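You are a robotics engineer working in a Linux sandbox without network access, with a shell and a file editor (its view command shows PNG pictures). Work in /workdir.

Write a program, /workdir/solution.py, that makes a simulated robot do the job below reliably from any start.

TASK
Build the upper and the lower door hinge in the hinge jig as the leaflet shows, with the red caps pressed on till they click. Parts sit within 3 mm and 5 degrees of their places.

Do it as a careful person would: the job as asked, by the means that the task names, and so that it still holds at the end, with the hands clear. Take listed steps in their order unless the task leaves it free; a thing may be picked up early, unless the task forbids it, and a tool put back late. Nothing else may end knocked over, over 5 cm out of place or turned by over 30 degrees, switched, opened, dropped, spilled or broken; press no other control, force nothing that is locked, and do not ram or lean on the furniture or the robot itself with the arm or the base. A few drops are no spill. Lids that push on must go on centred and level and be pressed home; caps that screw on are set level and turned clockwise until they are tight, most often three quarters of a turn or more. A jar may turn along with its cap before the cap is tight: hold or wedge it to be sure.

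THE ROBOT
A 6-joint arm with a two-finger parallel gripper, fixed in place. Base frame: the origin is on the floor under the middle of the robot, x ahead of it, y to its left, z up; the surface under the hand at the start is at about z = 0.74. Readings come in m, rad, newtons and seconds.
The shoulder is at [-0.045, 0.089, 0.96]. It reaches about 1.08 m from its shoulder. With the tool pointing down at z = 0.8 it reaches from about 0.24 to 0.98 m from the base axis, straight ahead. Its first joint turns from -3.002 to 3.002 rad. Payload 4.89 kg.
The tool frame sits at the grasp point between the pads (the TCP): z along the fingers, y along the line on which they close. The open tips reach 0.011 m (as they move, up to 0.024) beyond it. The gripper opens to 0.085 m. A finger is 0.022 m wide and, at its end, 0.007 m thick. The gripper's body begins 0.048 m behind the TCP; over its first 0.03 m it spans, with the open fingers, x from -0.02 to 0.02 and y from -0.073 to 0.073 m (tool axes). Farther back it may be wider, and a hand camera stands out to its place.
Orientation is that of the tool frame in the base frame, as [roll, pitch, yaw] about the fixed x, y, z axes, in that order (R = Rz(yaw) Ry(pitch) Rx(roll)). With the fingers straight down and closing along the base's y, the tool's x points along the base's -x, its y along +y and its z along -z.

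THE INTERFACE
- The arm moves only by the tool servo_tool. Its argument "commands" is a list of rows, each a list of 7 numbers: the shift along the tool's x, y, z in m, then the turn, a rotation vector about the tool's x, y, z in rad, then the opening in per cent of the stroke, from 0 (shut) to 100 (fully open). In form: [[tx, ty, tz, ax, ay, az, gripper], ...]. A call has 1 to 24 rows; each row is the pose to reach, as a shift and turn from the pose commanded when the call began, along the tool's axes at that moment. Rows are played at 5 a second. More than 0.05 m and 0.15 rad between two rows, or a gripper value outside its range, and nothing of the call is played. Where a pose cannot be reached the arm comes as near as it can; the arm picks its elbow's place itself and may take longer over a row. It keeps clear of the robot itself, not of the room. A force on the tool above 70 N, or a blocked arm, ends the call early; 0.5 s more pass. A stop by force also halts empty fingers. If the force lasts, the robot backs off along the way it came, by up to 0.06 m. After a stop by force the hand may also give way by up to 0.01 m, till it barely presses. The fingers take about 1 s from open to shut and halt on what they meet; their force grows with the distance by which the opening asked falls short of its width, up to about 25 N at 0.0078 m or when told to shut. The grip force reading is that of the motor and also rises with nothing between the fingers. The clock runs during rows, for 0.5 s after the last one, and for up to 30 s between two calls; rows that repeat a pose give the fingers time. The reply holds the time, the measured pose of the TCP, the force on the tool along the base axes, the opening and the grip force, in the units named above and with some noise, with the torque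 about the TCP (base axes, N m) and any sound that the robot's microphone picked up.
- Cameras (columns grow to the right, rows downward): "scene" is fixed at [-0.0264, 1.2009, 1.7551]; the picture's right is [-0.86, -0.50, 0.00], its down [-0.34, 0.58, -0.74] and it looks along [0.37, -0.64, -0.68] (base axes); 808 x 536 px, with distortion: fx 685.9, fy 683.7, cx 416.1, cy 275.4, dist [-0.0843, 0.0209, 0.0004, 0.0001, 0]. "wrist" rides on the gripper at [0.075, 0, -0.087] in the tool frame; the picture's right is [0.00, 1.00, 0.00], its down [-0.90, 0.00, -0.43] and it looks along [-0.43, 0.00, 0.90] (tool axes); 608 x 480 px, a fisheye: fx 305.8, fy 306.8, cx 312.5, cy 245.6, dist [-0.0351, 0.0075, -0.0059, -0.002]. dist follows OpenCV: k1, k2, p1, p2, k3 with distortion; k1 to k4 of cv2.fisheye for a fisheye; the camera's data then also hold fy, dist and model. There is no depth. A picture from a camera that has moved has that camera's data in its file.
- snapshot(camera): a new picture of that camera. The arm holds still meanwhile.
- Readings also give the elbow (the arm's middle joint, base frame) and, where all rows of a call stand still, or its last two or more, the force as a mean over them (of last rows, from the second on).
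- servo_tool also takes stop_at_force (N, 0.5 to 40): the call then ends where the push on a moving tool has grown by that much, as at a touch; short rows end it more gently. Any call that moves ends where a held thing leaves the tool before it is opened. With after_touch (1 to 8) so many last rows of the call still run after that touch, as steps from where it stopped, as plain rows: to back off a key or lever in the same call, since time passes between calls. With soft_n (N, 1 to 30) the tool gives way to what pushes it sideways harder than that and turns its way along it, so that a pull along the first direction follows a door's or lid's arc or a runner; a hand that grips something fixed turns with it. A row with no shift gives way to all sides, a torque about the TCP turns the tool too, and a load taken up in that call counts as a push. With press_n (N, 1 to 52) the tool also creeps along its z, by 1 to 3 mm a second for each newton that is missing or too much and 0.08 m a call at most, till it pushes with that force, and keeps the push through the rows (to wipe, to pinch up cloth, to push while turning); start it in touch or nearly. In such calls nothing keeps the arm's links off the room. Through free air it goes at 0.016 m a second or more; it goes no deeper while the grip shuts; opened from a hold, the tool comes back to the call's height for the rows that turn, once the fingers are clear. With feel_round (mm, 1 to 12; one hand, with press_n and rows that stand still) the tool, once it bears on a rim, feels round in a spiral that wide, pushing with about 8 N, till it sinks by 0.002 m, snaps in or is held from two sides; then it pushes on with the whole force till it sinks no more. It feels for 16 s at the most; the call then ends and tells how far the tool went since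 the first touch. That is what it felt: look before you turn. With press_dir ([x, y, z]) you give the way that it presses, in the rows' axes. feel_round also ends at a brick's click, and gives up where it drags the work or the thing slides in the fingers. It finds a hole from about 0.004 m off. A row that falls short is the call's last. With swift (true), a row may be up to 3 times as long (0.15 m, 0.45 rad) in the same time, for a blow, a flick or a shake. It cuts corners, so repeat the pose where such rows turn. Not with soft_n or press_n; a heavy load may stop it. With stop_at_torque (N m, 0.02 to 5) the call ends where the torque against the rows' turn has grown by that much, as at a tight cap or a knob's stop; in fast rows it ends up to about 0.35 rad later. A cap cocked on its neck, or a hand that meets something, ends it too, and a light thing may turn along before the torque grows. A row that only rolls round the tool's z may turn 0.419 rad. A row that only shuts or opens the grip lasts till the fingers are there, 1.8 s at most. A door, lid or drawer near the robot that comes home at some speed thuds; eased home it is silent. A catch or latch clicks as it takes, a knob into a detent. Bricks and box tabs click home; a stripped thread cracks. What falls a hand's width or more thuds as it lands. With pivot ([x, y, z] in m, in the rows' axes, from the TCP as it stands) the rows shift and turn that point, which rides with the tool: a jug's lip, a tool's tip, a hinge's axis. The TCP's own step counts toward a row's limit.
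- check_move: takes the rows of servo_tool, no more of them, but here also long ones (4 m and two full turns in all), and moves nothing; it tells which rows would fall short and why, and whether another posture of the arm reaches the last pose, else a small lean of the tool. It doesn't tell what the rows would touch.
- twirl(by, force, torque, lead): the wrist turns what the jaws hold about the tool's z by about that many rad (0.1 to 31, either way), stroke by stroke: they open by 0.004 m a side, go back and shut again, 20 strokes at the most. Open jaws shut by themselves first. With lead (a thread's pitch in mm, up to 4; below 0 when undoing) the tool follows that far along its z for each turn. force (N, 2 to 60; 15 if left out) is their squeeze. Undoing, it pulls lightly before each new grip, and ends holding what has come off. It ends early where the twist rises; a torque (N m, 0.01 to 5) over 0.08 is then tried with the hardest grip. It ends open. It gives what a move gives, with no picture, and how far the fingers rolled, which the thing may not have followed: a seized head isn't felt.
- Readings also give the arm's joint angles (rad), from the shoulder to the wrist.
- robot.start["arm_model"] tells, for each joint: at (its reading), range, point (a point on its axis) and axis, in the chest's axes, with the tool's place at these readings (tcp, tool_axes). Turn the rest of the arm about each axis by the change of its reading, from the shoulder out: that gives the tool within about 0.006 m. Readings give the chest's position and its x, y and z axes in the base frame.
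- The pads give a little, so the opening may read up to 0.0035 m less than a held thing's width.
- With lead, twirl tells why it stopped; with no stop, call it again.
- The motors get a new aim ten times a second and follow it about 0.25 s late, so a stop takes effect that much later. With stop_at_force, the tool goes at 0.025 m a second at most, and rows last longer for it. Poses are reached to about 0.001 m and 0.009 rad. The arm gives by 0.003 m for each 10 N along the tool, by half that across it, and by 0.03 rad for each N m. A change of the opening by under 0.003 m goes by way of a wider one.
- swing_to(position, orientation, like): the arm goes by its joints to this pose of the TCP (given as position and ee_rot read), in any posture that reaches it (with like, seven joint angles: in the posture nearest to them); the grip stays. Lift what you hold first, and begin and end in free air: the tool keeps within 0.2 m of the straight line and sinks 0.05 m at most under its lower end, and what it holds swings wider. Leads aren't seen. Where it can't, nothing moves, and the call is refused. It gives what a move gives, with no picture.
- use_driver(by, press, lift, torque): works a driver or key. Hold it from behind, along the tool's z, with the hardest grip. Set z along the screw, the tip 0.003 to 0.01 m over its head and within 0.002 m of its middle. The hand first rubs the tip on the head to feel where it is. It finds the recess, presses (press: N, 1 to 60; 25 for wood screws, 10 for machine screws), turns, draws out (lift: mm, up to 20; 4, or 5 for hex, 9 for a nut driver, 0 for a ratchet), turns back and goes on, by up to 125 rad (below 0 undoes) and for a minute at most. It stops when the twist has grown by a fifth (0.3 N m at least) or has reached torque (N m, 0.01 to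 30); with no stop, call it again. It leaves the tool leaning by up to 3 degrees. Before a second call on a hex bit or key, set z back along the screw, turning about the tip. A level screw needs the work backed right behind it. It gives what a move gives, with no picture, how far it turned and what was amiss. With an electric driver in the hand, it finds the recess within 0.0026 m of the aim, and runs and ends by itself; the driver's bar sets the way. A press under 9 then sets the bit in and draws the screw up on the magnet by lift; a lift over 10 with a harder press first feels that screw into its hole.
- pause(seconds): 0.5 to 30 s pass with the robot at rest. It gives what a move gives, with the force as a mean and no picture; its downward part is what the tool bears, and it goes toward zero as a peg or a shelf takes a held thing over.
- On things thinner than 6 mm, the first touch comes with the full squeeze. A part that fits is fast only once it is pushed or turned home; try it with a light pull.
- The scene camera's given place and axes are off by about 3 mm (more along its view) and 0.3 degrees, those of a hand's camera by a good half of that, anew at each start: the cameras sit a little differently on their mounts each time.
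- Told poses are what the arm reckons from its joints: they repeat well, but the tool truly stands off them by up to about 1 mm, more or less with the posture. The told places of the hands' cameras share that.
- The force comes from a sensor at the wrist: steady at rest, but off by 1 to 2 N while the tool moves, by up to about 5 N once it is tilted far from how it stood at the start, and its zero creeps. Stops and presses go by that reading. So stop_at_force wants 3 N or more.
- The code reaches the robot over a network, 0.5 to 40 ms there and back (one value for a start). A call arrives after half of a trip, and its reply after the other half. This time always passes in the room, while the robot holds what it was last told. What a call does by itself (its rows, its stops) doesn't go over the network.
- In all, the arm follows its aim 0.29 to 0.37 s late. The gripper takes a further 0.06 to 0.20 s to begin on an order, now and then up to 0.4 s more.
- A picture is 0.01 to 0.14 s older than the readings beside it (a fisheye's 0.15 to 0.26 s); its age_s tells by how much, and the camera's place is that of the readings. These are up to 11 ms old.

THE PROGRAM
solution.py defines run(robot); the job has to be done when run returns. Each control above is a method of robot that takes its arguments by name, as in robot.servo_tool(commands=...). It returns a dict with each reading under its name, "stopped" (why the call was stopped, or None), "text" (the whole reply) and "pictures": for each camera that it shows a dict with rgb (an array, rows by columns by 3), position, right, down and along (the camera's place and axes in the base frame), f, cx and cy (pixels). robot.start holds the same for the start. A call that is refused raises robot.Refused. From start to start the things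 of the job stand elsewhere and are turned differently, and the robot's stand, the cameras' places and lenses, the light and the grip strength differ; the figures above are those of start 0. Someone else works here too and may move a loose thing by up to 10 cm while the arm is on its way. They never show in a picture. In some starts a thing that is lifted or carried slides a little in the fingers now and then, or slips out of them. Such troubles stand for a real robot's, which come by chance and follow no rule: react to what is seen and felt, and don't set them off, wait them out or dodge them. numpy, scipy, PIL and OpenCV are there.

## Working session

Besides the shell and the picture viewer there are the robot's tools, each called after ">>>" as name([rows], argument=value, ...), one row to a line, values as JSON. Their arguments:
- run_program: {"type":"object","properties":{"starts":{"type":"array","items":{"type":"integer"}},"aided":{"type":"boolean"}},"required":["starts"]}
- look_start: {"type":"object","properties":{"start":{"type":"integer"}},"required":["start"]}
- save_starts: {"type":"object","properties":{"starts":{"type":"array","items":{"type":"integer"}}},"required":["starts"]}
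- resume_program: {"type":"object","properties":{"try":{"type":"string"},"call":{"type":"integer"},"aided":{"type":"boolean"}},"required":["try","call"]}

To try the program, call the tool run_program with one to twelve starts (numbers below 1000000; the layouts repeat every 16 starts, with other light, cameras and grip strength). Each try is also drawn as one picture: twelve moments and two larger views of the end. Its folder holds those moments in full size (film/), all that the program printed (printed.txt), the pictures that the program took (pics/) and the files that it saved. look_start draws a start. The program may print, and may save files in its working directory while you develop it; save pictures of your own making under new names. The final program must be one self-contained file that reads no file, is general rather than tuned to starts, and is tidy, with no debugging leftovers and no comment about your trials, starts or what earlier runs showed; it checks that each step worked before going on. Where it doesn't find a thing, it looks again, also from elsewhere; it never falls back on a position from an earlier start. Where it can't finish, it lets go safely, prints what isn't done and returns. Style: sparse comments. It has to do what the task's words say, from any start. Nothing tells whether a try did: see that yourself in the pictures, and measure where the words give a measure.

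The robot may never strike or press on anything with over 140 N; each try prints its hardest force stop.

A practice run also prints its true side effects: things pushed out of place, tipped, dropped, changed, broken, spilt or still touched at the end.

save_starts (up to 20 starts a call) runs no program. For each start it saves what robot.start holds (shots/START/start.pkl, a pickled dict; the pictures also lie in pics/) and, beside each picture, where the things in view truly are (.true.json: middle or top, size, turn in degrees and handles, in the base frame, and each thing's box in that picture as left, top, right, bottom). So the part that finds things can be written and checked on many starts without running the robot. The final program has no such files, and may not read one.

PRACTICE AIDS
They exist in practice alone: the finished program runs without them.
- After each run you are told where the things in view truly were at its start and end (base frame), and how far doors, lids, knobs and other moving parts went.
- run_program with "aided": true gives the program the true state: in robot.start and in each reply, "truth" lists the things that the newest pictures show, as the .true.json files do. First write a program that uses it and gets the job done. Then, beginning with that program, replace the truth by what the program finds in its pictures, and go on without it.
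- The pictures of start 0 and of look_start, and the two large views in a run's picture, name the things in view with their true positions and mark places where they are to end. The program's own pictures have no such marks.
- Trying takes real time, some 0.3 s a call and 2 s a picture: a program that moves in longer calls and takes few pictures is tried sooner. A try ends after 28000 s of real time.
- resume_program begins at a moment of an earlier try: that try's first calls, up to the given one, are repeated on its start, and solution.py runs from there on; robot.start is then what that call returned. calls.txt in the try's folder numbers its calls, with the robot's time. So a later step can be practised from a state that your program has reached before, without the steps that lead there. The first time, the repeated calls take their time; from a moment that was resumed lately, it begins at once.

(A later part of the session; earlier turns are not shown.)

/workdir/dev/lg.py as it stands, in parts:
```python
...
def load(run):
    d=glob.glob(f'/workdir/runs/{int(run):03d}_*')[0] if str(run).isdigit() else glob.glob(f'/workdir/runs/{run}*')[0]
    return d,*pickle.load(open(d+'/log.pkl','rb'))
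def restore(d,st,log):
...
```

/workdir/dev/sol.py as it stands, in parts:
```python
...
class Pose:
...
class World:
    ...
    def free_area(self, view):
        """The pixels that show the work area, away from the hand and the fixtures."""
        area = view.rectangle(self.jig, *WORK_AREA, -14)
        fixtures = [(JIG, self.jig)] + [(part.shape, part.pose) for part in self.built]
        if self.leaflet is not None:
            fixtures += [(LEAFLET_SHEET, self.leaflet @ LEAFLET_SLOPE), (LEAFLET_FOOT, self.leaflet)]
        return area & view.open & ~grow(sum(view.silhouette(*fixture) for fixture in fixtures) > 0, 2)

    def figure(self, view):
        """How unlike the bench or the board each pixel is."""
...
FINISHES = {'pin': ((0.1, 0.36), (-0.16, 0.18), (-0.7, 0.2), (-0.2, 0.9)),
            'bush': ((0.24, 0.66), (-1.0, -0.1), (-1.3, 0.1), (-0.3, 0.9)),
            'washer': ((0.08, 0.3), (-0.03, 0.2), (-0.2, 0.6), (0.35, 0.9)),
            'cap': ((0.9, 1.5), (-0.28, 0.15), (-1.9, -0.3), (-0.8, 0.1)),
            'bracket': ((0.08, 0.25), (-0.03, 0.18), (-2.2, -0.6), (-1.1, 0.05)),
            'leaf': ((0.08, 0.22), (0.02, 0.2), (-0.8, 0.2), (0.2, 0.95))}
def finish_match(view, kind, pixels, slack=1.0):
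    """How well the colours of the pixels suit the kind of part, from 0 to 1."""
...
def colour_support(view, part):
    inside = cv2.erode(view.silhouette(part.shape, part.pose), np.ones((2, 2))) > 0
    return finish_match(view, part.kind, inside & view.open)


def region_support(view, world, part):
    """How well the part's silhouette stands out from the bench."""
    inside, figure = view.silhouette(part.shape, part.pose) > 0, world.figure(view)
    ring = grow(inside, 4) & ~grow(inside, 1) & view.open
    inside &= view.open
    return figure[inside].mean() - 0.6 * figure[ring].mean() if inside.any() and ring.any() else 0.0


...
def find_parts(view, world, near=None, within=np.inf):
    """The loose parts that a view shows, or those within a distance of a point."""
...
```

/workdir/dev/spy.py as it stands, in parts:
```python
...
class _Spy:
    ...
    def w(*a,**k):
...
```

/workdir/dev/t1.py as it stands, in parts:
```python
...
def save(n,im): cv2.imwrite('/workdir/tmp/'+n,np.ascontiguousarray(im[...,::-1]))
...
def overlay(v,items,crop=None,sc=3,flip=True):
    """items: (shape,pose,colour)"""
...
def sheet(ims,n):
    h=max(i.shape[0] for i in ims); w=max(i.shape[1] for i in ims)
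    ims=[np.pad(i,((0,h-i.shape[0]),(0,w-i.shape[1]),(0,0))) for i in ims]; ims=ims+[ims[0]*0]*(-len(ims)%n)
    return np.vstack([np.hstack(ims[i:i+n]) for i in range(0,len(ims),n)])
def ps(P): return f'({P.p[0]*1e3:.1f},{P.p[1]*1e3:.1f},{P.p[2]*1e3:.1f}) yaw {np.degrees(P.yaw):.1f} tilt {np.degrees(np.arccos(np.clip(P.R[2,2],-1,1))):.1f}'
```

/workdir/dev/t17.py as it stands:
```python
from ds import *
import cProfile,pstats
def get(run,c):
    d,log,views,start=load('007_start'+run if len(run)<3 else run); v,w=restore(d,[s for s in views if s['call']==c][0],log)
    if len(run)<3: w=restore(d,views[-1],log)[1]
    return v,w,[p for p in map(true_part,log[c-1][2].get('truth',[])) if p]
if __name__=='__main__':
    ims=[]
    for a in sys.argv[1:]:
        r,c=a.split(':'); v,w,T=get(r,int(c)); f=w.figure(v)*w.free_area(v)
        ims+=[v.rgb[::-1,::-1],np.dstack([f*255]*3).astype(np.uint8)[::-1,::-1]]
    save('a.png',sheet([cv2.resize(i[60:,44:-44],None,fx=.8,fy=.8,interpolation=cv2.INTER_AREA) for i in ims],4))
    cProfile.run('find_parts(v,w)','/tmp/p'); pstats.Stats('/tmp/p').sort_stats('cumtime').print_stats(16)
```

```bash
cd /workdir/dev; N=14 python sm.py 8; tail -5 ../runs/008_start40/printed.txt | cut -c1-300; tail -5 ../runs/008_start40/calls.txt
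```

```text
## 008_start32 7 done [194   377s] cpu 123
   4 bush/0    [107 198s] check_seat -1.7 ERR [-2.3 0.1 -0.3] tilt -0
   7 long leaf [161 287s] seek long leaf/0 (347.7,-57.0,758.4) y30.4 t0.0 q0.65 ERR [-0.7 2. -0.4] tilt -0 yaw -0 <2.8s>
   7 long leaf [194 377s] TROUBLE in fit the fingers met something
   7 long leaf Stopped at the leaf of the lower hinge: the fingers met something. Not done: leaf of the lower hinge, top bush of the upper hinge, top 
## 008_start33 14 done [265   578s] cpu 129
   2 short bra [ 63 128s] take plan SPOT
   2 short bra [ 82 164s] in hand [-0.9 0. 3.1] 4.0deg q0.57 ERR [-0.3 -0.1 1.5] tilt -4 yaw -1
   2 short bra [ 89 176s] check_seat None ERR [-0. 0.9 0.7] tilt -0 yaw 0
## 008_start34 14 done [318   678s] cpu 180
   3 long brac [ 77 148s] STOP row 7: the held thing left the tool; the commanded pose is now the measured one [0.6733, -0.0113, 0.8814] [0.2, -0.1, 0
   3 long brac [ 77 148s] TROUBLE in confirm_load it slipped from the fingers
   3 long brac [ 88 179s] take plan SPOT
   4 bush/0    [121 237s] STOP row 6: the held thing left the tool; the commanded pose is now the measured one [0.5807, 0.3896, 0.8735] [0.4, -0.2, 0.
   4 bush/0    [121 237s] HEARD heard: thud
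   4 bush/0    [121 237s] TROUBLE in confirm_load it slipped from the fingers
   5 bush/0    [152 293s] survey 
   9 bush/2    [217 472s] seek bush/2 (554.1,513.3,759.2) y-81.3 t118.7 q0.54 ERR [ 0.9 -6.3 -1.2] tilt 61 <3.0s>
  10 washer/0  [251 552s] check_seat None ERR [-0.3 0. -0.1] tilt -0
  11 washer/0  [260 571s] STOP row 7: the held thing left the tool; the commanded pose is now the measured one [0.6223, 0.3882, 0.8697] [0.4, -1.6, 1.
  11 washer/0  [260 571s] HEARD heard: thud
  11 washer/0  [260 571s] TROUBLE in confirm_load it slipped from the fingers
  11 washer/0  [281 615s] in hand [-0.9 0. -0.3] 0.1deg q0.72 ERR [-1. 0.1 0.7] tilt 3
  11 washer/0  [286 623s] check_seat None ERR [-0.1 0. -0. ] tilt -0
## 008_start35 13 done [266   595s] cpu 200
   1 pin/0     [ 49 104s] survey 
   2 short bra [ 78 175s] lower short 7.6 off [0.3 0.5] f[-0.7 -0.3 -2.5]
   2 short bra [ 79 182s] STOP row 3: it sank and bears again, or is held from two sides; the commanded pose is now the measured o [0.6746, 0.2389, 0.
   6 short lea [142 290s] lower short 6.8 off [-0.3 0.2] f[-0.3 1.8 -1.7]
   6 short lea [147 314s] check_seat -0.7 ERR [-2. 0.1 -0.7] tilt -0 yaw 0
  13 cap/0     [244 523s] TROUBLE in travel there is no clear way for the arm
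  13 cap/0     [247 532s] TROUBLE in travel there is no clear way for the arm
  13 cap/0     [250 542s] TROUBLE in travel there is no clear way for the arm
  13 cap/0     [253 551s] TROUBLE in travel there is no clear way for the arm
  13 cap/0     [256 562s] TROUBLE in travel there is no clear way for the arm
  13 cap/0     [259 572s] TROUBLE in travel there is no clear way for the arm
  13 cap/0     [262 581s] TROUBLE in travel there is no clear way for the arm
  13 cap/0     [265 589s] TROUBLE in travel there is no clear way for the arm
  13 cap/0     [266 595s] TROUBLE in fit there is no clear way for the arm
## 008_start36 14 done [257   502s] cpu 126
   3 long brac [ 79 151s] STOP row 18: the held thing left the tool; the commanded pose is now the measured one [0.6532, 0.0737, 0.9125] [-0.2, 1.1, 0
   3 long brac [ 79 151s] HEARD heard: thud
   3 long brac [ 79 151s] TROUBLE in confirm_load it slipped from the fingers
   4 bush/0    [108 201s] in hand [0. 0. 4.6] -3.4deg q0.70 ERR [-0.8 0.3 1.2] tilt -3
  11 washer/0  [226 448s] check_seat None ERR [ 0.3 -0. 0.3] tilt -0
## 008_start37 14 done [276   552s] cpu 134
   2 short bra [ 63 118s] in hand [-0.5 0. 2.5] 0.3deg q0.64 ERR [-0.9 0.3 1.5] tilt 1 yaw 1
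   4 bush/0    [ 97 176s] in hand [0. 0. 1.2] -5.1deg q0.78 ERR [-1.3 0.2 2.1] tilt -5
   8 bush/2    [155 281s] seek bush/2 (548.3,534.2,759.0) y160.2 t116.4 q0.55 ERR [-6.3 2.8 -1. ] tilt 64 <8.6s>
   8 bush/2    [161 312s] take plan SPOT
   8 bush/2    [163 316s] in hand [0. 0. 0.1] 0.0deg q0.32 ERR [-4.5 -0.4 5.4] tilt -63
   8 bush/2    [166 322s] lower short -4.2 off [0.7 0.7] f[0.4 0.4 0.8]
   8 bush/2    [176 349s] take plan SPOT
## 008_start38 14 done [261   512s] cpu 113
   0 pin/0     [ 29 61s] STOP row 6: the held thing left the tool; the commanded pose is now the measured one [0.6074, 0.4578, 0.9154] [0.3, 0.2, -0.1
   0 pin/0     [ 29 61s] TROUBLE in confirm_load it slipped from the fingers
   2 short bra [ 74 132s] lower short 6.4 off [-0.1 -0.3] f[-0.5 0.1 -3.1]
   2 short bra [ 75 138s] STOP row 3: it sank and bears again, or is held from two sides; the commanded pose is now the measured o [0.6229, 0.2393, 0.
   4 bush/0    [105 187s] in hand [-0. 0. 0.5] -5.6deg q0.76 ERR [ 0.1 -0.6 0.3] tilt -5
## 008_start40 9 done [173   306s] seek bush/1 (705.4,309.7,75
   2 short bra [ 61 116s] in hand [0.1 0. 1.3] -4.5deg q0.68 ERR [-1.1 -0.9 1.4] tilt -0 yaw 1
   4 bush/0    [ 94 170s] in hand [0. 0. 4.5] -4.0deg q0.70 ERR [-0.7 0.1 0.6] tilt -3
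   6 short lea [123 219s] STOP row 7: the held thing left the tool; the commanded pose is now the measured one [0.8254, -0.2547, 0.8821] [-0.5, -0.5, 
   6 short lea [123 219s] TROUBLE in confirm_load it slipped from the fingers
## 008_start44 14 done [240   451s] cpu 115

## 008_start45 14 done [243   472s] cpu 105

## 008_start46 2 done [532  1166s] cpu 589
   2 it is now [532 1166s] TROUBLE in fit it is nowhere to be seen
   2 it is now Stopped at the bracket of the upper hinge: it is nowhere to be seen. Not done: bracket of the upper hinge, bracket of the lower hinge, 
## 008_start47 14 done [246   485s] cpu 116
   3 long brac [ 87 168s] check_seat 3.8 ERR [ 0.3 -1.3 0.2] tilt -0 yaw 0
   7 long leaf [148 272s] lower short 6.5 off [ 0.5 -0.1] f[ 1. 1.1 -4.1]
   7 long leaf [149 278s] STOP row 3: it sank and bears again, or is held from two sides; the commanded pose is now the measured o [0.5461, -0.3449, 0
[166   295s] in hand [-0.1  0.   0.2] 0.0deg q0.77 ERR [-0.9  0.3 -0.3] tilt 0
[168   300s] lower short 0.2 off [ 0.5 -0.2] f[-0.1 -0.4  0.2] 
[171   303s] check_seat 0.0 ERR [-0.6 -0.2 -0.4] tilt 0 
[171   303s] fit === DONE bush <2.1s>
[173   306s] seek bush/1 (705.4,309.7,758.2) y90.1 t180.0 q0.71 ERR [-0.4 -0.7 -0.2] tilt 0 <3.4s>
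171 302.8 s snapshot
172 305.8 s servo_tool
173 305.8 s snapshot
174 311.5 s servo_tool
175 311.5 s snapshot
```

```bash
cd /workdir/runs/008_start40; ls pics | tail -6; tail -c 1500 printed.txt; cat pics/$(ls pics | tail -2 | head -1) | head -50; free -m; ulimit -a | head -20
```

```text
202_wrist.json
202_wrist.png
204_wrist.json
204_wrist.png
206_wrist.json
206_wrist.png
(825.5,-260.7,758.4) y170.4 t0.0 q0.62 ERR [-0.5  0.7 -0.4] tilt -0 yaw -1 <5.3s>
[133   236s] take plan c0.18 w48 pick (820.7,-289.5,776.5) y80.4 t180.0 o62 jig (730.5,96.2,820.3) y90.0 t179.9 gap 48.0 
[135   240s] in hand [-0.1  0.   0.4] 0.4deg q0.54 ERR [-0.2  0.2 -0.7] tilt -1 yaw -1
[137   245s] lower short 0.3 off [-0.6 -0.5] f[-1.4 -0.8 -2.1] 
[140   249s] check_seat -0.1 ERR [-0.6 -0.3 -0.2] tilt -0 yaw -1 
[140   249s] fit === DONE short leaf <7.4s>
[142   253s] seek long leaf/0 (582.1,-388.8,758.0) y-24.4 t0.0 q0.79 ERR [-0.1  0.8 -0. ] tilt -0 yaw 0 
[148   263s] take plan c0.34 w48 pick (598.3,-353.2,776.0) y65.6 t180.0 o62 jig (730.4,-58.8,820.4) y-90.0 t179.9 gap 48.0 
[151   271s] in hand [-0.5  0.  -0.1] 0.6deg q0.64 ERR [-0.4 -0.6 -1.4] tilt 1 yaw 0
[153   277s] lower short 0.2 off [ 0.4 -0.3] f[-0.1  0.1 -2.4] 
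[156   280s] check_seat -1.0 ERR [ 0.5 -0.3 -0.4] tilt -0 yaw 0 
[156   280s] fit === DONE long leaf 
[158   284s] seek bush/1 (705.6,257.4,758.2) y90.1 t180.0 q0.67 ERR [-0.6 -0.4 -0.2] tilt 0 
[164   293s] take plan c0.62 w24 pick (705.6,257.4,787.3) y-179.9 t180.0 o38 jig (730.6,140.1,835.4) y180.0 t179.9 gap 24.0 
[166   295s] in hand [-0.1  0.   0.2] 0.0deg q0.77 ERR [-0.9  0.3 -0.3] tilt 0
[168   300s] lower short 0.2 off [ 0.5 -0.2] f[-0.1 -0.4  0.2] 
[171   303s] check_seat 0.0 ERR [-0.6 -0.2 -0.4] tilt 0 
[171   303s] fit === DONE bush <2.1s>
[173   306s] seek bush/1 (705.4,309.7,758.2) y90.1 t180.0 q0.71 ERR [-0.4 -0.7 -0.2] tilt 0 <3.4s>
{"position": [0.6401, 0.2726, 0.9106], "right": [-0.5008, 0.8656, 0.0016], "down": [0.7824, 0.4518, 0.4287], "along": [0.3704, 0.2159, -0.9035], "f": 305.8, "cx": 312.5, "cy": 245.6, "fy": 306.8, "dist": [-0.0351, 0.0075, -0.0059, -0.002], "model": "fisheye", "age_s": 0.22}               total        used        free      shared  buff/cache   available
Mem:            3984         324        3570          13         312        3660
Swap:              0           0           0
real-time non-blocking time  (microseconds, -R) unlimited
core file size              (blocks, -c) 0
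data seg size               (kbytes, -d) unlimited
scheduling priority                 (-e) 0
file size                   (blocks, -f) unlimited
pending signals                     (-i) 15873
max locked memory           (kbytes, -l) 8192
max memory size             (kbytes, -m) unlimited
open files                          (-n) 20000
pipe size                (512 bytes, -p) 8
POSIX message queues         (bytes, -q) 819200
real-time priority                  (-r) 0
stack size                  (kbytes, -s) 8192
cpu time                   (seconds, -t) unlimited
max user processes                  (-u) 15873
virtual memory              (kbytes, -v) unlimited
file locks                          (-x) unlimited
```

```bash
cd /workdir/dev; grep -n "" ../runs/008_start32/printed.txt | tail -32 | cut -c1-230 | head -30; python lg.py 008_start32 160 170
```

```text
43:[119   219s] lower short 0.1 off [-0.1 -0.3] f[0.1 0.  1.3] 
44:[122   222s] check_seat -1.4 ERR [-1.8  0.1 -0.4] tilt -0 
45:[122   222s] fit === DONE bush 
46:[124   226s] seek short leaf/0 (447.5,89.5,758.1) y-147.3 t0.0 q0.61 ERR [-0.5  1.5 -0.1] tilt -0 yaw 0 <2.6s>
47:[130   237s] take plan c0.22 w48 pick (463.3,64.9,776.2) y122.7 t180.0 o62 jig (581.1,296.0,820.2) y89.7 t179.9 gap 47.9 
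48:[132   240s] in hand [-0.1  0.   0.3] 0.4deg q0.56 ERR [-0.9  0.2  0.2] tilt -0 yaw -1
49:[135   246s] lower short 0.1 off [ 0.  -0.3] f[ 0.3 -0.3 -2.1] 
50:[138   250s] check_seat 0.2 ERR [-0.3 -0.1 -0.2] tilt -0 yaw -1 
51:[138   250s] fit === DONE short leaf <3.2s>
52:[140   255s] seek long leaf/0 (347.9,-56.5,758.3) y30.4 t0.0 q0.65 ERR [-0.9  1.5 -0.3] tilt -0 yaw -0 <2.8s>
53:[144   262s] TROUBLE in take the fingers met something
54:[147   265s] seek long leaf/0 (347.8,-56.7,758.5) y30.5 t0.0 q0.66 ERR [-0.8  1.7 -0.5] tilt -0 yaw -1 <2.7s>
55:[151   273s] TROUBLE in take the fingers met something
56:[154   277s] seek long leaf/0 (347.7,-56.6,758.4) y30.4 t0.0 q0.65 ERR [-0.7  1.6 -0.4] tilt -0 yaw -0 <65.7s>
57:[158   282s] TROUBLE in take the fingers met something
58:[161   287s] seek long leaf/0 (347.7,-57.0,758.4) y30.4 t0.0 q0.65 ERR [-0.7  2.  -0.4] tilt -0 yaw -0 <2.8s>
59:[165   303s] TROUBLE in take the fingers met something
60:[168   307s] seek long leaf/0 (347.7,-56.8,758.2) y30.5 t0.0 q0.65 ERR [-0.7  1.8 -0.2] tilt -0 yaw -1 <3.0s>
61:[172   324s] TROUBLE in take the fingers met something
62:[175   328s] seek long leaf/0 (347.8,-56.6,758.3) y30.2 t0.0 q0.66 ERR [-0.8  1.6 -0.3] tilt -0 yaw -0 <3.0s>
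63:[179   345s] TROUBLE in take the fingers met something
64:[182   349s] seek long leaf/0 (347.9,-56.7,758.3) y30.6 t0.0 q0.64 ERR [-0.9  1.7 -0.3] tilt -0 yaw -1 <2.4s>
65:[186   358s] TROUBLE in take the fingers met something
66:[189   363s] seek long leaf/0 (347.9,-56.8,758.1) y30.8 t0.0 q0.64 ERR [-0.9  1.8 -0.1] tilt -0 yaw -1 <2.9s>
67:[193   375s] TROUBLE in take the fingers met something
68:[194   377s] TROUBLE in fit the fingers met something
69:Stopped at the leaf of the lower hinge: the fingers met something. Not done: leaf of the lower hinge, top bush of the upper hinge, top bush of the lower hinge, washer of the upper hinge, washer of the lower hinge, cap of the up
70:[194   377s] cpu 123
71:
72:
160 t287 rows6  [ 320.8 -147.6  859. ] [179.9   0.2 120.2] f [0.5, 0.2, 0.2] gap 85.1  
161 snap look_at | 
162 t298 rows6  [327.6 -23.2 813.6] [179.9   0.3 120.3] f [-0.2, -0.2, 0.7] gap 62.4  
163 snap take | long leaf [347 -55 758] y30 t0
164 t300 rows2  [328.1 -22.  805.6] [-179.6   -0.2  120.2] f [0.4, 0.4, 0.9] gap 62.4  
165 t303 rows2 {'stop_at_force': 6} [328.3 -22.1 787.4] [179.9  -0.3 120.8] f [0.5, 0.7, 0.6] gap 62.4  
166 t305 rows6  [327.5 -21.5 864.6] [179.9  -0.3 120.8] f [-0.1, 0.0, -0.4] gap 62.4  
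167 t307 rows6  [ 320.7 -147.7  859.7] [179.9   0.3 120.3] f [0.5, 0.6, 0.3] gap 85.1  
168 snap look_at | 
169 t320 rows6  [328.  -23.  813.2] [180.    0.3 120.2] f [-0.2, 0.3, 0.4] gap 62.4  
170 snap take | long leaf [347 -55 758] y30 t0
```

```bash
cd /workdir/dev; dmesg 2>/dev/null | tail -5; python - <<'E'
from lg import *
d,log,views,start=load('008_start32')
for i in (142,143,144,162,164,165,166): print(i,log[i-1][0],log[i-1][1].get('commands',[[0]])[-1] if log[i-1][0]!='snapshot' else '',log[i-1][2]['text'][:900],'\n')
E
```

```text
142 snapshot  taken 

143 servo_tool [0.0005967745510815914, 0.0006483644611294803, 0.008604061891471781, -0.0005588141651330106, 0.00040479423027407676, -0.0002401711963009919, 72.94117647058823] t: 260.2
position: [0.3286, -0.022, 0.8059]
ee_rot: [-3.14, 0.0, 2.098]
force: [-0.3, 0.1, 0.3]
torque: [-0.02, -0.06, -0.01]
finger_gap: 0.0624
grip_force: 0.0
joint angles: [-0.599, -0.183, 0.0, 2.754, 2.571, 1.573, 0.443]
elbow: [-0.0001, 0.0489, 1.378]
joints allow a turn about the tool's z of: [2.618, -3.491]
chest position: [-0.0001, 0.0, 0.9599]
chest axes: [[1.0, 0.0, 0.0], [0.0, 1.0, 0.0], [0.0, 0.0, 1.0]] 

144 servo_tool [-2.279523141263118e-05, -8.939808366348334e-05, 0.029559266713204746, -0.0006119691867735288, 0.0003524117370919665, -0.001049718598536886, 72.94117647058823] t: 261.6
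position: [0.3288, -0.0223, 0.7867]
ee_rot: [-3.14, 0.0, 2.098]
force: [-0.4, -0.2, 0.8]
torque: [0.04, -0.06, 0.0]
finger_gap: 0.0624
grip_force: 0.0
joint angles: [-0.6, -0.075, 0.0, 2.779, 2.702, 1.573, 0.443]
elbow: [0.0379, 0.024, 1.3839]
out of reach, approached as far as the arm can: row 1 (row 1: the arm would meet the robot's body; short by 0.011 m and 0.0 rad)
joints allow a turn about the tool's z of: [2.618, -3.491]
chest position: [-0.0001, 0.0, 0.9599]
chest axes: [[1.0, 0.0, 0.0], [0.0, 1.0, 0.0], [0.0, 0.0, 1.0]] 

162 servo_tool [0.1040248522313188, 0.06849983267121859, 0.045240086954730585, 0.0010089829411245315, 0.002443853672043169, -0.0021414852444721216, 72.94117647058823] t: 298.5
position: [0.3276, -0.0232, 0.8136]
ee_rot: [3.14, 0.005, 2.1]
force: [-0.2, -0.2, 0.7]
mean force: [0.22, 0.56, 0.51]
torque: [0.02, -0.05, -0.03]
finger_gap: 0.0624
grip_force: 0.1
joint angles: [-0.609, -0.23, 0.0, 2.749, 2.525, 1.571, 0.435]
elbow: [-0.0151, 0.0611, 1.3738]
joints allow a turn about the tool's z of: [2.618, -3.491]
chest position: [-0.0001, 0.0, 0.9599]
chest axes: [[1.0, 0.0, 0.0], [0.0, 1.0, 0.0], [0.0, 0.0, 1.0]] 

164 servo_tool [0.0010425071306115752, 0.0006837450075863338, 0.008382999271933644, 0.0009775598005866762, 0.002851035241310478, -0.0010239946277192096, 72.94117647058823] t: 300.2
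position: [0.3281, -0.022, 0.8056]
ee_rot: [-3.135, -0.003, 2.098]
force: [0.4, 0.4, 0.9]
torque: [-0.06, 0.03, -0.02]
finger_gap: 0.0624
grip_force: 0.0
joint angles: [-0.599, -0.182, 0.0, 2.752, 2.564, 1.574, 0.443]
elbow: [0.0008, 0.049, 1.3782]
joints allow a turn about the tool's z of: [2.618, -3.491]
chest position: [-0.0001, 0.0, 0.9599]
chest axes: [[1.0, 0.0, 0.0], [0.0, 1.0, 0.0], [0.0, 0.0, 1.0]] 

165 servo_tool [2.0066931668227816e-05, -6.8005193846754075e-06, 0.029393797224945395, -0.003147037053399024, -0.001221011442147252, -0.0019863327986110644, 72.94117647058823] t: 302.7
position: [0.3283, -0.0221, 0.7874]
ee_rot: [3.14, -0.006, 2.109]
force: [0.5, 0.7, 0.6]
torque: [-0.12, 0.06, -0.02]
finger_gap: 0.0624
grip_force: 0.0
joint angles: [-0.607, -0.082, 0.0, 2.779, 2.693, 1.567, 0.426]
elbow: [0.035, 0.026, 1.3839]
out of reach, approached as far as the arm can: row 1 (row 1: the arm would meet the robot's body; short by 0.011 m and 0.0 rad)
joints allow a turn about the tool's z of: [2.618, -3.491]
chest position: [-0.0001, 0.0, 0.9599]
chest axes: [[1.0, 0.0, 0.0], [0.0, 1.0, 0.0], [0.0, 0.0, 1.0]] 

166 servo_tool [0.00046191259616479297, 0.00012260960257087783, -0.07698441122938882, 0.0, 0.0, 0.0, 72.94117647058823] t: 304.7
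position: [0.3275, -0.0215, 0.8646]
ee_rot: [3.14, -0.006, 2.109]
force: [-0.1, 0.0, -0.4]
mean force: [-0.42, 0.36, 0.17]
torque: [0.0, -0.03, -0.04]
finger_gap: 0.0624
grip_force: 0.0
joint angles: [-0.607, -0.431, 0.0, 2.658, 2.224, 1.567, 0.428]
elbow: [-0.082, 0.107, 1.3459]
joints allow a turn about the tool's z of: [2.618, -3.491]
chest position: [-0.0001, 0.0, 0.9599]
chest axes: [[1.0, 0.0, 0.0], [0.0, 1.0, 0.0], [0.0, 0.0, 1.0]] 
```

```bash
cd /workdir/dev; tail -12 ../runs/008_start46/printed.txt | cut -c1-250; sed -n 1,24p ../runs/008_start46/printed.txt | cut -c1-250
```

```text
[292   685s] TROUBLE in seek it is nowhere to be seen
[352   805s] TROUBLE in seek it is nowhere to be seen
[412   927s] TROUBLE in seek it is nowhere to be seen
[472  1054s] TROUBLE in seek it is nowhere to be seen
[532  1166s] TROUBLE in seek it is nowhere to be seen
[532  1166s] TROUBLE in fit it is nowhere to be seen
Stopped at the bracket of the upper hinge: it is nowhere to be seen. Not done: bracket of the upper hinge, bracket of the lower hinge, bush of the upper hinge, bush of the lower hinge, leaf of the upper hinge, leaf of the lower hinge, top bush of the
[532  1166s] cpu 589



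                                                                                                                                                                                                                                                          
[  0     0s] find_jig [(575.9,226.1,754.0) y-89.8 t0.0, 0.6115] 
[  0     0s] find_jig [(575.4,221.0,754.0) y-89.4 t0.0, 0.5739] 
[  0     0s] find_board [(618.2,487.2,740.0) y-90.2 t0.0, 0.9996] 
[  0     0s] find_leaflet [(792.8,260.6,740.0) y-85.1 t0.0, 0.8193] 
[  2     4s] find_jig [(579.9,223.1,754.0) y-90.5 t0.0, 0.5506] 
[  8    15s] calibrate (579.3,222.3,753.8) y-90.3 t0.1 [0.2 1.1 1.6] [-2.8 -0.6  1.6] q0.90 
[ 21    35s] find_board [(620.5,483.0,739.8) y-89.3 t0.0, 0.9681] 
[ 21    35s] find_leaflet [(793.9,261.4,739.8) y-86.0 t0.0, 0.8954] 
[ 21    35s] survey bush/1 bush/1 bush/0 bush/0 cap/0 cap/0 longbra/0 longlea/0 pin/0 pin/0 shortbr/0 shortle/0 washer/0 washer/0 <22.6s>
[ 23    59s] seek pin/0 (459.3,296.1,776.7) y0.0 t0.0 q0.73 ERR [0.7 0.9 0.3] tilt -0 
[ 29    69s] take plan c0.00 w10 pick (459.3,296.1,810.6) y-180.0 t180.0 o24 jig (579.7,289.9,824.7) y179.7 t179.9 gap 10.1 
[ 31    71s] in hand [0.  0.  0.2] -0.4deg q0.75 ERR [-0.1  0.7  0.8] tilt -1
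[ 33    74s] lower short -0.3 off [0.1 0. ] f[0.3 0.2 0.3] 
[ 36    78s] check_seat -0.1 ERR [0.3 0.2 0.2] tilt -0 
[ 36    78s] fit === DONE pin <2.2s>
[ 38    80s] seek pin/0 (380.1,204.0,776.7) y-0.0 t0.0 q0.68 ERR [-0.1  0.   0.3] tilt -0 
[ 44    90s] take plan c0.01 w10 pick (380.2,204.0,810.6) y-165.0 t180.0 o24 jig (579.1,154.9,824.7) y179.7 t179.9 gap 9.7 
[ 46    93s] in hand [0.2 0.  0.2] -0.2deg q0.78 ERR [0.4 0.3 0.8] tilt -0
[ 49    97s] lower short -0.4 off [ 0.3 -0.5] f[0.2 0.1 0.3] 
[ 52   100s] check_seat 0.1 ERR [-0.1  0.2  0.2] tilt -0 
[ 52   100s] fit === DONE pin <2.0s>
[112   210s] TROUBLE in seek it is nowhere to be seen
[172   392s] TROUBLE in seek it is nowhere to be seen
[232   549s] TROUBLE in seek it is nowhere to be seen
```

```bash
cd /workdir/dev; cat t13.py; python lg.py 008_start46 53 60; python - <<'E'
from lg import *
d,log,views,start=load('008_start46')
for v in views:
    if 50<v['call']<66: print(v['call'],v['by'],[(a,b,(p*1e3).round(),round(q,2),round(di,2)) for a,b,p,R,q,di in v['world']['loose'] if 'bra' in a])
E
python t13.py 008_start46 54 56 58 60
```

```text
from lg import *
from t8 import truth_pose
import time
d,log,views,start=load(sys.argv[1]); ims=[]
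for c in map(int,sys.argv[2:]):
    st=[v for v in views if v['call']==c][0]; v,w=restore(d,st,log)
    t=time.time(); F=find_parts(v,w); print(c,st['by'],f'{time.time()-t:.1f}s')
    for p in F: print('   ',p.kind,p.rest,ps(Pose(p.middle,p.pose.R)),f'q{p.quality:.2f} d{p.distance:.2f}')
    ims.append(label(overlay(v,[(p.shape,p.pose,(255,0,255)) for p in F],None,1),str(c)))
save('a.png',sheet(ims,3))
53 t102 rows7  [785.5 199.8 859.8] [-179.9   -0.2 -162.6] f [0.1, 0.0, 0.4] gap 84.7  
54 snap look_at | 
55 t107 rows5  [748.9 259.3 941.3] [-179.9   -0.2 -162.6] f [0.1, -0.3, 0.4] gap 84.7  
56 snap look_at | short bracket [704 245 760] y-51 t0; red locking cap [736 318 748] y140 t0
57 t110 rows5  [789.3 202.6 860.5] [ 1.799e+02 -1.000e-01 -1.601e+02] f [0.3, 0.3, 0.2] gap 84.7  
58 snap look_at | 
59 t114 rows5  [748.2 260.7 940.5] [-179.9    0.2 -159.7] f [-0.3, 0.3, 0.2] gap 84.7  
60 snap look_at | short bracket [704 245 760] y-51 t0; red locking cap [736 318 748] y140 t0
52 check_seat [('short bracket', 0, array([691., 236., 740.]), np.float64(0.77), np.float64(0.3)), ('long bracket', 0, array([474., 113., 740.]), np.float64(0.85), np.float64(0.22))]
54 look_at [('short bracket', 0, array([691., 236., 740.]), np.float64(0.77), np.float64(0.3)), ('long bracket', 0, array([474., 113., 740.]), np.float64(0.85), np.float64(0.22))]
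56 look_at [('long bracket', 0, array([474., 113., 740.]), np.float64(0.85), np.float64(0.22))]
58 look_at [('long bracket', 0, array([474., 113., 740.]), np.float64(0.85), np.float64(0.22)), ('short bracket', 0, array([692., 235., 740.]), np.float64(0.83), np.float64(0.27))]
60 look_at [('long bracket', 0, array([474., 113., 740.]), np.float64(0.85), np.float64(0.22))]
62 look_at [('long bracket', 0, array([474., 113., 740.]), np.float64(0.85), np.float64(0.22)), ('short bracket', 0, array([692., 235., 740.]), np.float64(0.83), np.float64(0.27))]
64 look_at [('long bracket', 0, array([474., 113., 740.]), np.float64(0.85), np.float64(0.22))]
54 look_at 3.6sTraceback (most recent call last):
  File "/workdir/dev/t13.py", line 8, in <module>
    for p in F: print('   ',p.kind,p.rest,ps(Pose(p.middle,p.pose.R)),f'q{p.quality:.2f} d{p.distance:.2f}')
                                                                                           ^^^^^^^^^^
AttributeError: 'Part' object has no attribute 'distance'
```

```bash
cd /workdir/dev; sed -i 's/p.distance/p.doubt/' t13.py; python t13.py 008_start46 54 56 58
```

```text
54 look_at 3.2s
    cap 0 (736.2,317.9,747.7) yaw 0.0 tilt 0.0 q0.89 d0.24
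56 look_at 1.3s
    bush 1 (555.1,458.9,757.6) yaw 90.0 tilt 180.0 q0.73 d0.37
    bush 1 (554.9,406.9,757.6) yaw 90.0 tilt 180.0 q0.65 d0.34
    washer 0 (620.5,562.7,760.7) yaw -90.0 tilt 0.0 q0.65 d0.42
    washer 0 (620.4,510.3,760.7) yaw -90.0 tilt 0.0 q0.67 d0.39
    short bracket 0 (703.8,244.5,759.5) yaw -49.9 tilt 0.0 q0.83 d0.27
    long leaf 0 (828.0,-124.6,757.6) yaw 12.9 tilt 0.0 q0.78 d1.03
    cap 0 (736.0,317.2,747.8) yaw -0.0 tilt 0.0 q0.75 d0.30
58 look_at 2.8s
    cap 0 (736.1,318.0,747.8) yaw 0.0 tilt 0.0 q0.90 d0.24
```

View /workdir/tmp/a.png

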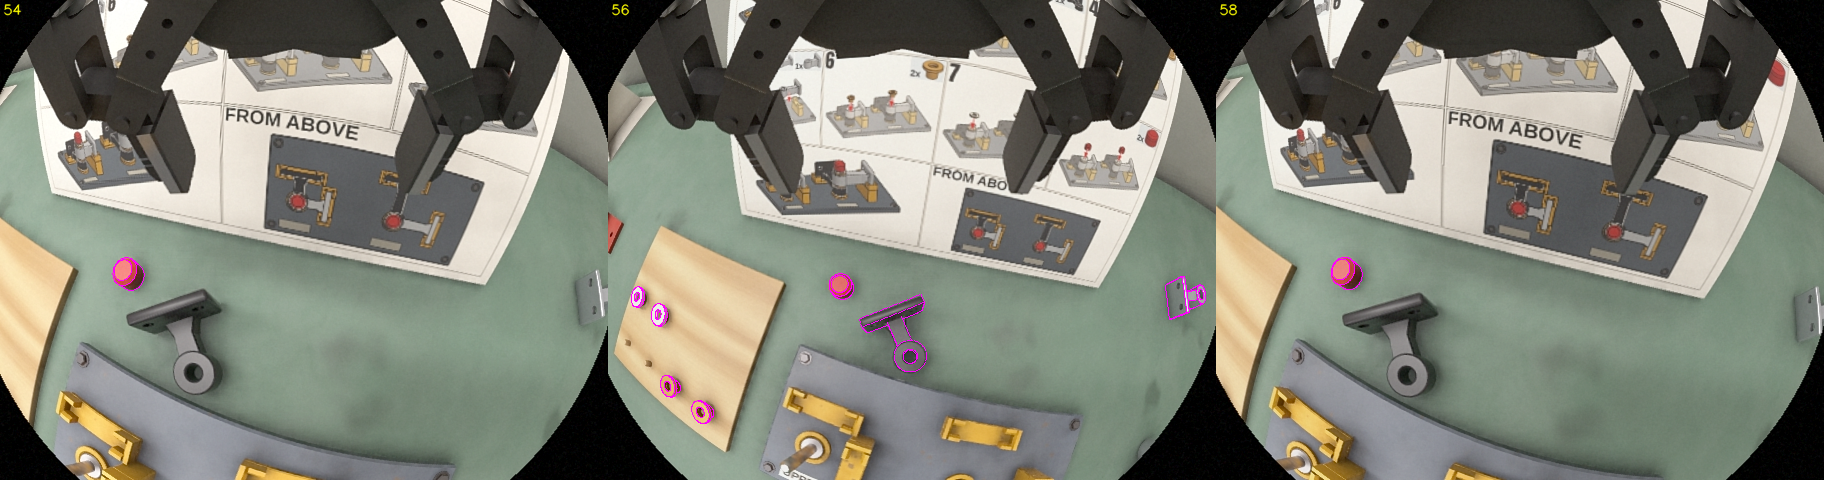

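```bash
cd /workdir/dev; cat t18.py; cat ds.py; cat t16.py
```

```text
from t17 import *
import sol
ims=[]
for a in sys.argv[1:]:
    r,c,k=a.split(':'); v,w,T=get(r,int(c)); p=min([p for p in T if k in p.kind],key=lambda p:norm(p.middle-v.pose.p))
    opts=[]; o=sol.settle_on_edges
    def spy(*a,**k): r=o(*a,**k); opts.append((a[2].quality,r)); return r
    sol.settle_on_edges=spy; find_parts(v,w,p.middle,.02); sol.settle_on_edges=o
    print(a,[f'{x.kind}/{x.rest} s{s:.2f} q{x.quality:.2f}' for s,x in opts])
    f=o([v],w,p); m=v.silhouette(f.shape,f.pose)>0
    print('  from truth',f'q{f.quality:.2f} col{colour_support(v,f):.2f}',((f.middle-p.middle)*1e3).round(1),np.r_[np.percentile(v.red[m],70),np.percentile(v.blue[m],30),np.percentile(v.light[m],(15,85))].round(2))
    cr=int(306*p.shape.radius/norm(p.middle-v.pose.p))+6
    ims.append(overlay(v,[(f.shape,f.pose,(255,0,255))],cr,190/cr))
save('a.png',sheet(ims,4))
from lg import *
KIND={'hinge pin':'pin','flanged bush':'bush','nylon washer':'washer','red locking cap':'cap'}
def true_part(x):
    k=KIND.get(x['name'],x['name'].replace('hinge ',''))
    if k not in SHAPES: return None
    tilts=[np.degrees(np.arccos(np.clip(l.R[2,2],-1,1))) for l in RESTS[k]]
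    rest=int(np.argmin(abs(np.array(tilts)-x['tilt'])))
    R=turn(Z*np.radians(x['yaw']))@turn(X*np.radians(x['tilt']))
    return Part(k,rest,Pose(np.array(x['centre'])-R@SHAPES[k].middle,R))
def dataset(run):
    d,log,views,start=load(run)
    sts=[v for v in views if v['cam']=='wrist' and v['world']]
    out=[]
    for st in sts:
        v,w=restore(d,st,log); T=[p for p in map(true_part,log[st['call']-1][2].get('truth',[])) if p]
        out.append((st['call'],v,w,T))
    return out
RUNS=[f'007_start{s}' for s in (17,18,19,20,21,22,23,24,25,26,27,31)]
from ds import *
import time
from multiprocessing import Pool
cv2.setNumThreads(1)
def one(run):
    D=dataset(run); w=D[10][2]; res=[]
    for n,(c,v,_,T) in enumerate(D):
        if n<4 or MODE=='s' and n>9 or MODE=='o' and n<10: continue
        near=v.on_plane(v.project(v.pose.p-Z*.1),.75)[0] if n>9 else None
        w.views=[x[1] for x in D[:max(n,10)] if x[1] is not v]
        t=time.process_time(); F=find_parts(v,w,near,.14 if n>9 else np.inf); t=time.process_time()-t
        known=w.free_area(v); used=set()
        for p in T:
            m=v.silhouette(p.shape,p.pose)>0; d=norm(p.middle-v.pose.p)
            tw=[f for f in F if norm((f.middle-p.middle)[:2])<.022]; f=min(tw,key=lambda f:(f.kind!=p.kind,norm(f.middle-p.middle)),default=None); used.add(id(f))
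            full=m.any() and known[m].mean()>.95 and not(m[[0,-1]].any() or m[:,[0,-1]].any())
            if not f and (not full or d>.45 or near is not None and norm((p.middle-near)[:2])>.12): continue
            ok=f and f.kind==p.kind and f.rest==p.rest and norm(f.middle-p.middle)<.007
            res.append(dict(run=run[9:],c=c,over=n>9,what='ok' if ok else 'wrong' if f else 'miss',true=f'{p.kind}/{p.rest}',got=f and f'{f.kind}/{f.rest}',q=f and f.quality,doubt=f.doubt if f else d,err=f and f.middle-p.middle,
               im=None if ok else overlay(v,[(p.shape,p.pose,(0,255,255))]*(not f)+([(f.shape,f.pose,(255,0,255))] if f else []),max(30,int(306*p.shape.radius/d)+12),2)))
        for f in F:
            if id(f) not in used: res.append(dict(run=run[9:],c=c,over=n>9,what='ghost',true='',got=f'{f.kind}/{f.rest}',q=f.quality,doubt=f.doubt,im=overlay(v,[(f.shape,f.pose,(255,0,255))],max(30,int(306*f.shape.radius/norm(f.middle-v.pose.p))+12),2)))
        res.append(dict(what='time',t=t,over=n>9))
    return res
MODE=sys.argv[1]
if __name__=='__main__':
    with Pool(2) as P: R=sum(P.map(one,RUNS,1),[])
    for over in (False,True):
        S=[r for r in R if r['over']==over]
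        if S: print('over' if over else 'survey',{k:sum(r['what']==k for r in S) for k in('ok','wrong','miss','ghost')},'time',np.percentile([r['t'] for r in S if 't' in r],(50,90,100)).round(1),'q ok',np.percentile([r['q'] for r in S if r['what']=='ok'],(0,2,10,50)).round(2))
    import collections
    pickle.dump(R,open('/workdir/tmp/R.pkl','wb'))
    print(collections.Counter((r['over'],r['true'],r['got']) for r in R if r['what'] in('wrong','miss','ghost')).most_common(24))
    bad=[r for r in R if r.get('im') is not None]; bad.sort(key=lambda r:(r['what'],r['doubt']))
    sh=lambda k:(k or '-').replace('short ','s').replace('long ','l').replace('bracket','br')
    bad=[r for r in bad if r['doubt']<.4]; print(len(bad))
    save('a.png',sheet([label(label(label(cv2.resize(r['im'],(130,130),interpolation=cv2.INTER_AREA),f"{r['run']}:{r['c']} {r['what']}"),f"{sh(r['true'])}>{sh(r['got'])}",(2,110)),f"q{r['q'] or 0:.2f} d{r['doubt']:.2f}",(2,125)) for r in bad[:72]],12))
```

```bash
cd /workdir/dev; cat > t21.py <<'E'
"""t21.py RUN call [near_x near_y]: trace options of find_parts"""
from lg import *
import sol
d,log,views,start=load(sys.argv[1]); c=int(sys.argv[2])
st=[v for v in views if v['call']==c][0]; v,w=restore(d,st,log)
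w.views=[restore(d,s,log)[0] for s in [s for s in views if s['call']<c and s['by']=='look_at'][-8:]]
og=sol.guesses
def g(view,world,patch,pixels,area,odd):
    r=list(og(view,world,patch,pixels,area,odd)); print('blob',np.mean(pixels[::-1],1).round(),round(area*1e6),odd,[(p.kind,p.rest,round(p.quality,2),round(np.degrees(p.pose.yaw))) for p in sorted(r,key=lambda p:-p.quality)[:6]],
      {k:round(float(finish_match(view,k,pixels,1.7)),2) for k in FINISHES}, np.r_[np.percentile(view.red[pixels], 70), np.percentile(view.blue[pixels], 30), np.percentile(view.light[pixels], (15, 85))].round(2)); return r
sol.guesses=g
os_=sol.settle_on_edges
def s(views,world,part,freedom=1):
    r=os_(views,world,part,freedom)
    if views[0] is v: print('    fit',r.kind,r.rest,ps(Pose(r.middle,r.pose.R)),f'q{r.quality:.2f} col{colour_support(v,r):.2f} reg{region_support(v,world,r):.2f}')
    return r
sol.settle_on_edges=s
near=np.array([float(sys.argv[3]),float(sys.argv[4]),.75]) if len(sys.argv)>3 else None
F=sol.find_parts(v,w,near,.05 if near is not None else np.inf)
for p in F: print('=>',p.kind,p.rest,ps(Pose(p.middle,p.pose.R)),f'q{p.quality:.2f} d{p.doubt:.2f}')
fig=np.dstack([np.uint8(w.figure(v)*255*(0.4+0.6*w.free_area(v)))]*3)
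save('a.png',sheet([overlay(v,[(p.shape,p.pose,(255,0,255)) for p in F],None,1),fig],2))
E
python t21.py 008_start46 54 .704 .245
```

```text
blob [424. 148.] 1922 False [('bush', 1, np.float64(0.58), 180), ('bush', 0, np.float64(0.49), 0), ('short bracket', 0, np.float64(0.47), -52), ('short leaf', 0, np.float64(0.38), -51), ('long bracket', 0, np.float64(0.33), -52), ('long leaf', 0, np.float64(0.26), -51)] {'pin': 0.22, 'bush': 0.37, 'washer': 0.0, 'cap': 0.0, 'bracket': 0.5, 'leaf': 0.37} [ 0.19  0.05 -1.23  0.22]
    fit bush 1 (734.9,314.3,747.8) yaw -180.0 tilt 180.0 q0.21 col0.00 reg0.91
    fit bush 0 (736.6,319.4,747.8) yaw -0.0 tilt 0.0 q0.21 col0.00 reg0.87
    fit short bracket 0 (703.6,245.5,759.2) yaw -51.5 tilt 0.0 q0.39 col0.20 reg0.87
    fit short leaf 0 (705.7,244.1,757.9) yaw -52.1 tilt 0.0 q0.23 col0.00 reg0.81
    fit long bracket 0 (695.6,239.2,759.4) yaw -51.7 tilt 0.0 q0.24 col0.15 reg0.59
blob [424. 148.] 1922 True [('bush', 2, np.float64(0.49), -64), ('bush', 3, np.float64(0.45), 82), ('short bracket', 4, np.float64(0.34), -148), ('short bracket', 1, np.float64(0.34), 130), ('short bracket', 3, np.float64(0.3), 39), ('short leaf', 1, np.float64(0.3), 134)] {'pin': 0.22, 'bush': 0.37, 'washer': 0.0, 'cap': 0.0, 'bracket': 0.5, 'leaf': 0.37} [ 0.19  0.05 -1.23  0.22]
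    fit bush 2 (734.4,319.1,748.6) yaw -70.7 tilt 118.9 q0.25 col0.00 reg0.94
    fit bush 3 (734.6,312.3,751.6) yaw 81.0 tilt 94.1 q0.23 col0.00 reg0.87
    fit short bracket 4 (702.2,250.8,759.3) yaw -146.0 tilt 88.9 q0.22 col0.11 reg0.64
    fit short bracket 1 (712.3,248.1,749.9) yaw 128.6 tilt 160.0 q0.19 col0.10 reg0.61
    fit short bracket 3 (716.8,237.0,759.2) yaw 36.2 tilt 89.3 q0.18 col0.09 reg0.61
```

```bash
cd /workdir/dev
grep -n "cap" ../runs/008_start35/printed.txt | cut -c1-220 | tail -14 | head -8; cat t19.py; cat t10.py; cat t20.py
```

```text
9:[ 21    35s] survey bush/1 bush/1 bush/0 bush/0 cap/0 cap/0 longbra/0 longlea/0 pin/0 shortbr/0 shortle/0 washer/0 washer/0 <30.7s>
18:[ 49   104s] survey bush/0 bush/1 bush/1 bush/0 cap/0 cap/0 longbra/0 longlea/0 pin/1 shortbr/0 shortle/0 washer/0 washer/0 <20.6s>
88:[228   482s] seek cap/0 (774.4,209.8,749.0) y0.0 t0.0 q0.75 ERR [-1.4  0.2 -1. ] tilt -0 
94:[241   506s] fit === DONE cap 
95:[244   523s] seek cap/0 (953.2,378.5,749.1) y0.0 t0.0 q0.64 ERR [-0.2 -0.5 -1.1] tilt -0 <3.0s>
97:[247   532s] seek cap/0 (953.0,378.3,749.1) y0.0 t0.0 q0.64 ERR [ 0.  -0.3 -1.1] tilt -0 <2.5s>
99:[250   542s] seek cap/0 (952.7,378.3,749.1) y0.0 t0.0 q0.66 ERR [ 0.3 -0.3 -1.1] tilt -0 <2.6s>
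101:[253   551s] seek cap/0 (952.8,378.1,749.1) y-0.0 t0.0 q0.66 ERR [ 0.2 -0.1 -1.1] tilt -0 <2.6s>
from ds import *
d,log,views,start=load(6); v,w=restore(d,[s for s in views if s['call']==74][0],log)
goal,ledge=list(goals(w.jig))[2][1:]; p=[p for p in w.loose if p.kind=='short bracket' and p.middle[1]<-.15][0]
for g in grasps(p.kind,0,0,ledge,0.)[:14]:
    t=goal.pose@g.tool; pl=best_stance(w,[goal],g,lambda t:0,p); pk=best_stance(w,[p],g,lambda t:0,p)
    print(f'{g.cost:.2f} w{g.width*1e3:.0f}',ps(t),pl and round(pl.cost,2),pk and round(pk.cost,2),skeleton(p.pose@g.tool) is not None)
pl=plan_transfer(w,p,goal,ledge); print(pl.into_jig,pl.cost,pl.grasp.width)
from t1 import *
from t8 import truth_pose
import json,time,sys,glob
def world_of(s):
    d=pickle.load(open(f'../shots/{s}/start.pkl','rb')); sv=View(d['pictures']['scene'])
    J,q=find_jig([sv])
    if s==8: J=J@flat(0.065,0.035,0,np.pi)
    W=World(J); W.board,_=find_board([sv],J); W.leaflet,_=find_leaflet([sv],J)
    T=[]
    for c in ('scene','wrist'):
        for x in json.load(open(f'../shots/{s}/pics/000_{c}.true.json'))['things']:
            if not any(x['centre']==y['centre'] for y in T): T.append(x)
    for x in T:
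        k,P=truth_pose(x)
        if x['name']=='peg board': W.board=flat(*x['centre'][:2],.74,np.radians(x['yaw']))
        if k is None: continue
        rest={0:0,180:1}.get(x['tilt'],1)
        P=flat(*x['centre'][:2],max(.74,x['foot_top_z'][0]),np.radians(x['yaw']-90*(x['tilt']==95)))@RESTS[k][rest]
        W.loose.append(Part(k,rest,P))
    return W,tool_of(d)
def lean(t): return round(np.degrees(np.arccos(np.clip(-t.R[2,2],-1,1))))
if __name__=='__main__':
  for s in map(int,sys.argv[1:] or range(16)):
    W,tool=world_of(s); out=[]; t0=time.time()
    for name,goal,ledge in goals(W.jig):
        c=sorted([p for p in W.loose if p.kind==goal.kind],key=lambda p:p.rest!=goal.rest)
        if not c: out.append(name[:6]+':none'); W.built.append(goal); continue
        p=c[0]
        for k in range(3):
            pl=plan_transfer(W,p,goal,ledge)
            if pl is None: out.append(f'{name}:NOPLAN'); break
            W.loose.remove(p)
            load=Part(p.kind,p.rest,pl.grasp.tool.inv())
            r=route(W,pl.pick.tool.raised(.03),pl.place.tool.raised(.085),pl.grasp.width,load)
            if pl.cost>1 or not pl.into_jig or r is None or s==0: out.append(f"{p.kind}{'' if pl.into_jig else '>spot'} c{pl.cost:.1f} w{pl.grasp.width*1e3:.0f} l{lean(pl.pick.tool)}/{lean(pl.place.tool)} o{(pl.pick.opening-pl.grasp.width)*1e3:.0f} {'NOROUTE' if r is None else len(r)}")
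            if pl.into_jig: break
            p=pl.place.part; W.loose.append(p)
        W.built.append(goal)
    print(s,round(time.time()-t0,1),' | '.join(out))
from t10 import *
# flips: every kind from every rest at several yaws, start 0
W,_=world_of(0); G=list(goals(W.jig)); rng=np.random.default_rng(0)
for n in map(int,sys.argv[1:]):
    name,goal,ledge=G[n]; W.built=[g[1] for g in G[:n]]; base=[p for p in W.loose if p.middle[1]>.3]
    for rest,lie in enumerate(RESTS[goal.kind]):
        out=[]; t=time.time()
        for yaw in (0,2,4):
            p=Part(goal.kind,rest,flat(.47,.13,.74,yaw)@lie); o=''
            for k in range(4):
                W.loose=base+[p]; pl=plan_transfer(W,p,goal,ledge)
                if pl is None: o+='X'; break
                o+=f"{'J' if pl.into_jig else pl.place.part.rest}({lean(pl.pick.tool)},{lean(pl.place.tool)},w{pl.grasp.width*1e3:.0f})"
                if pl.into_jig: break
                p=pl.place.part
            out.append(o)
        print(name[:12],rest,f'{time.time()-t:.0f}s',*out,sep='  ')
```

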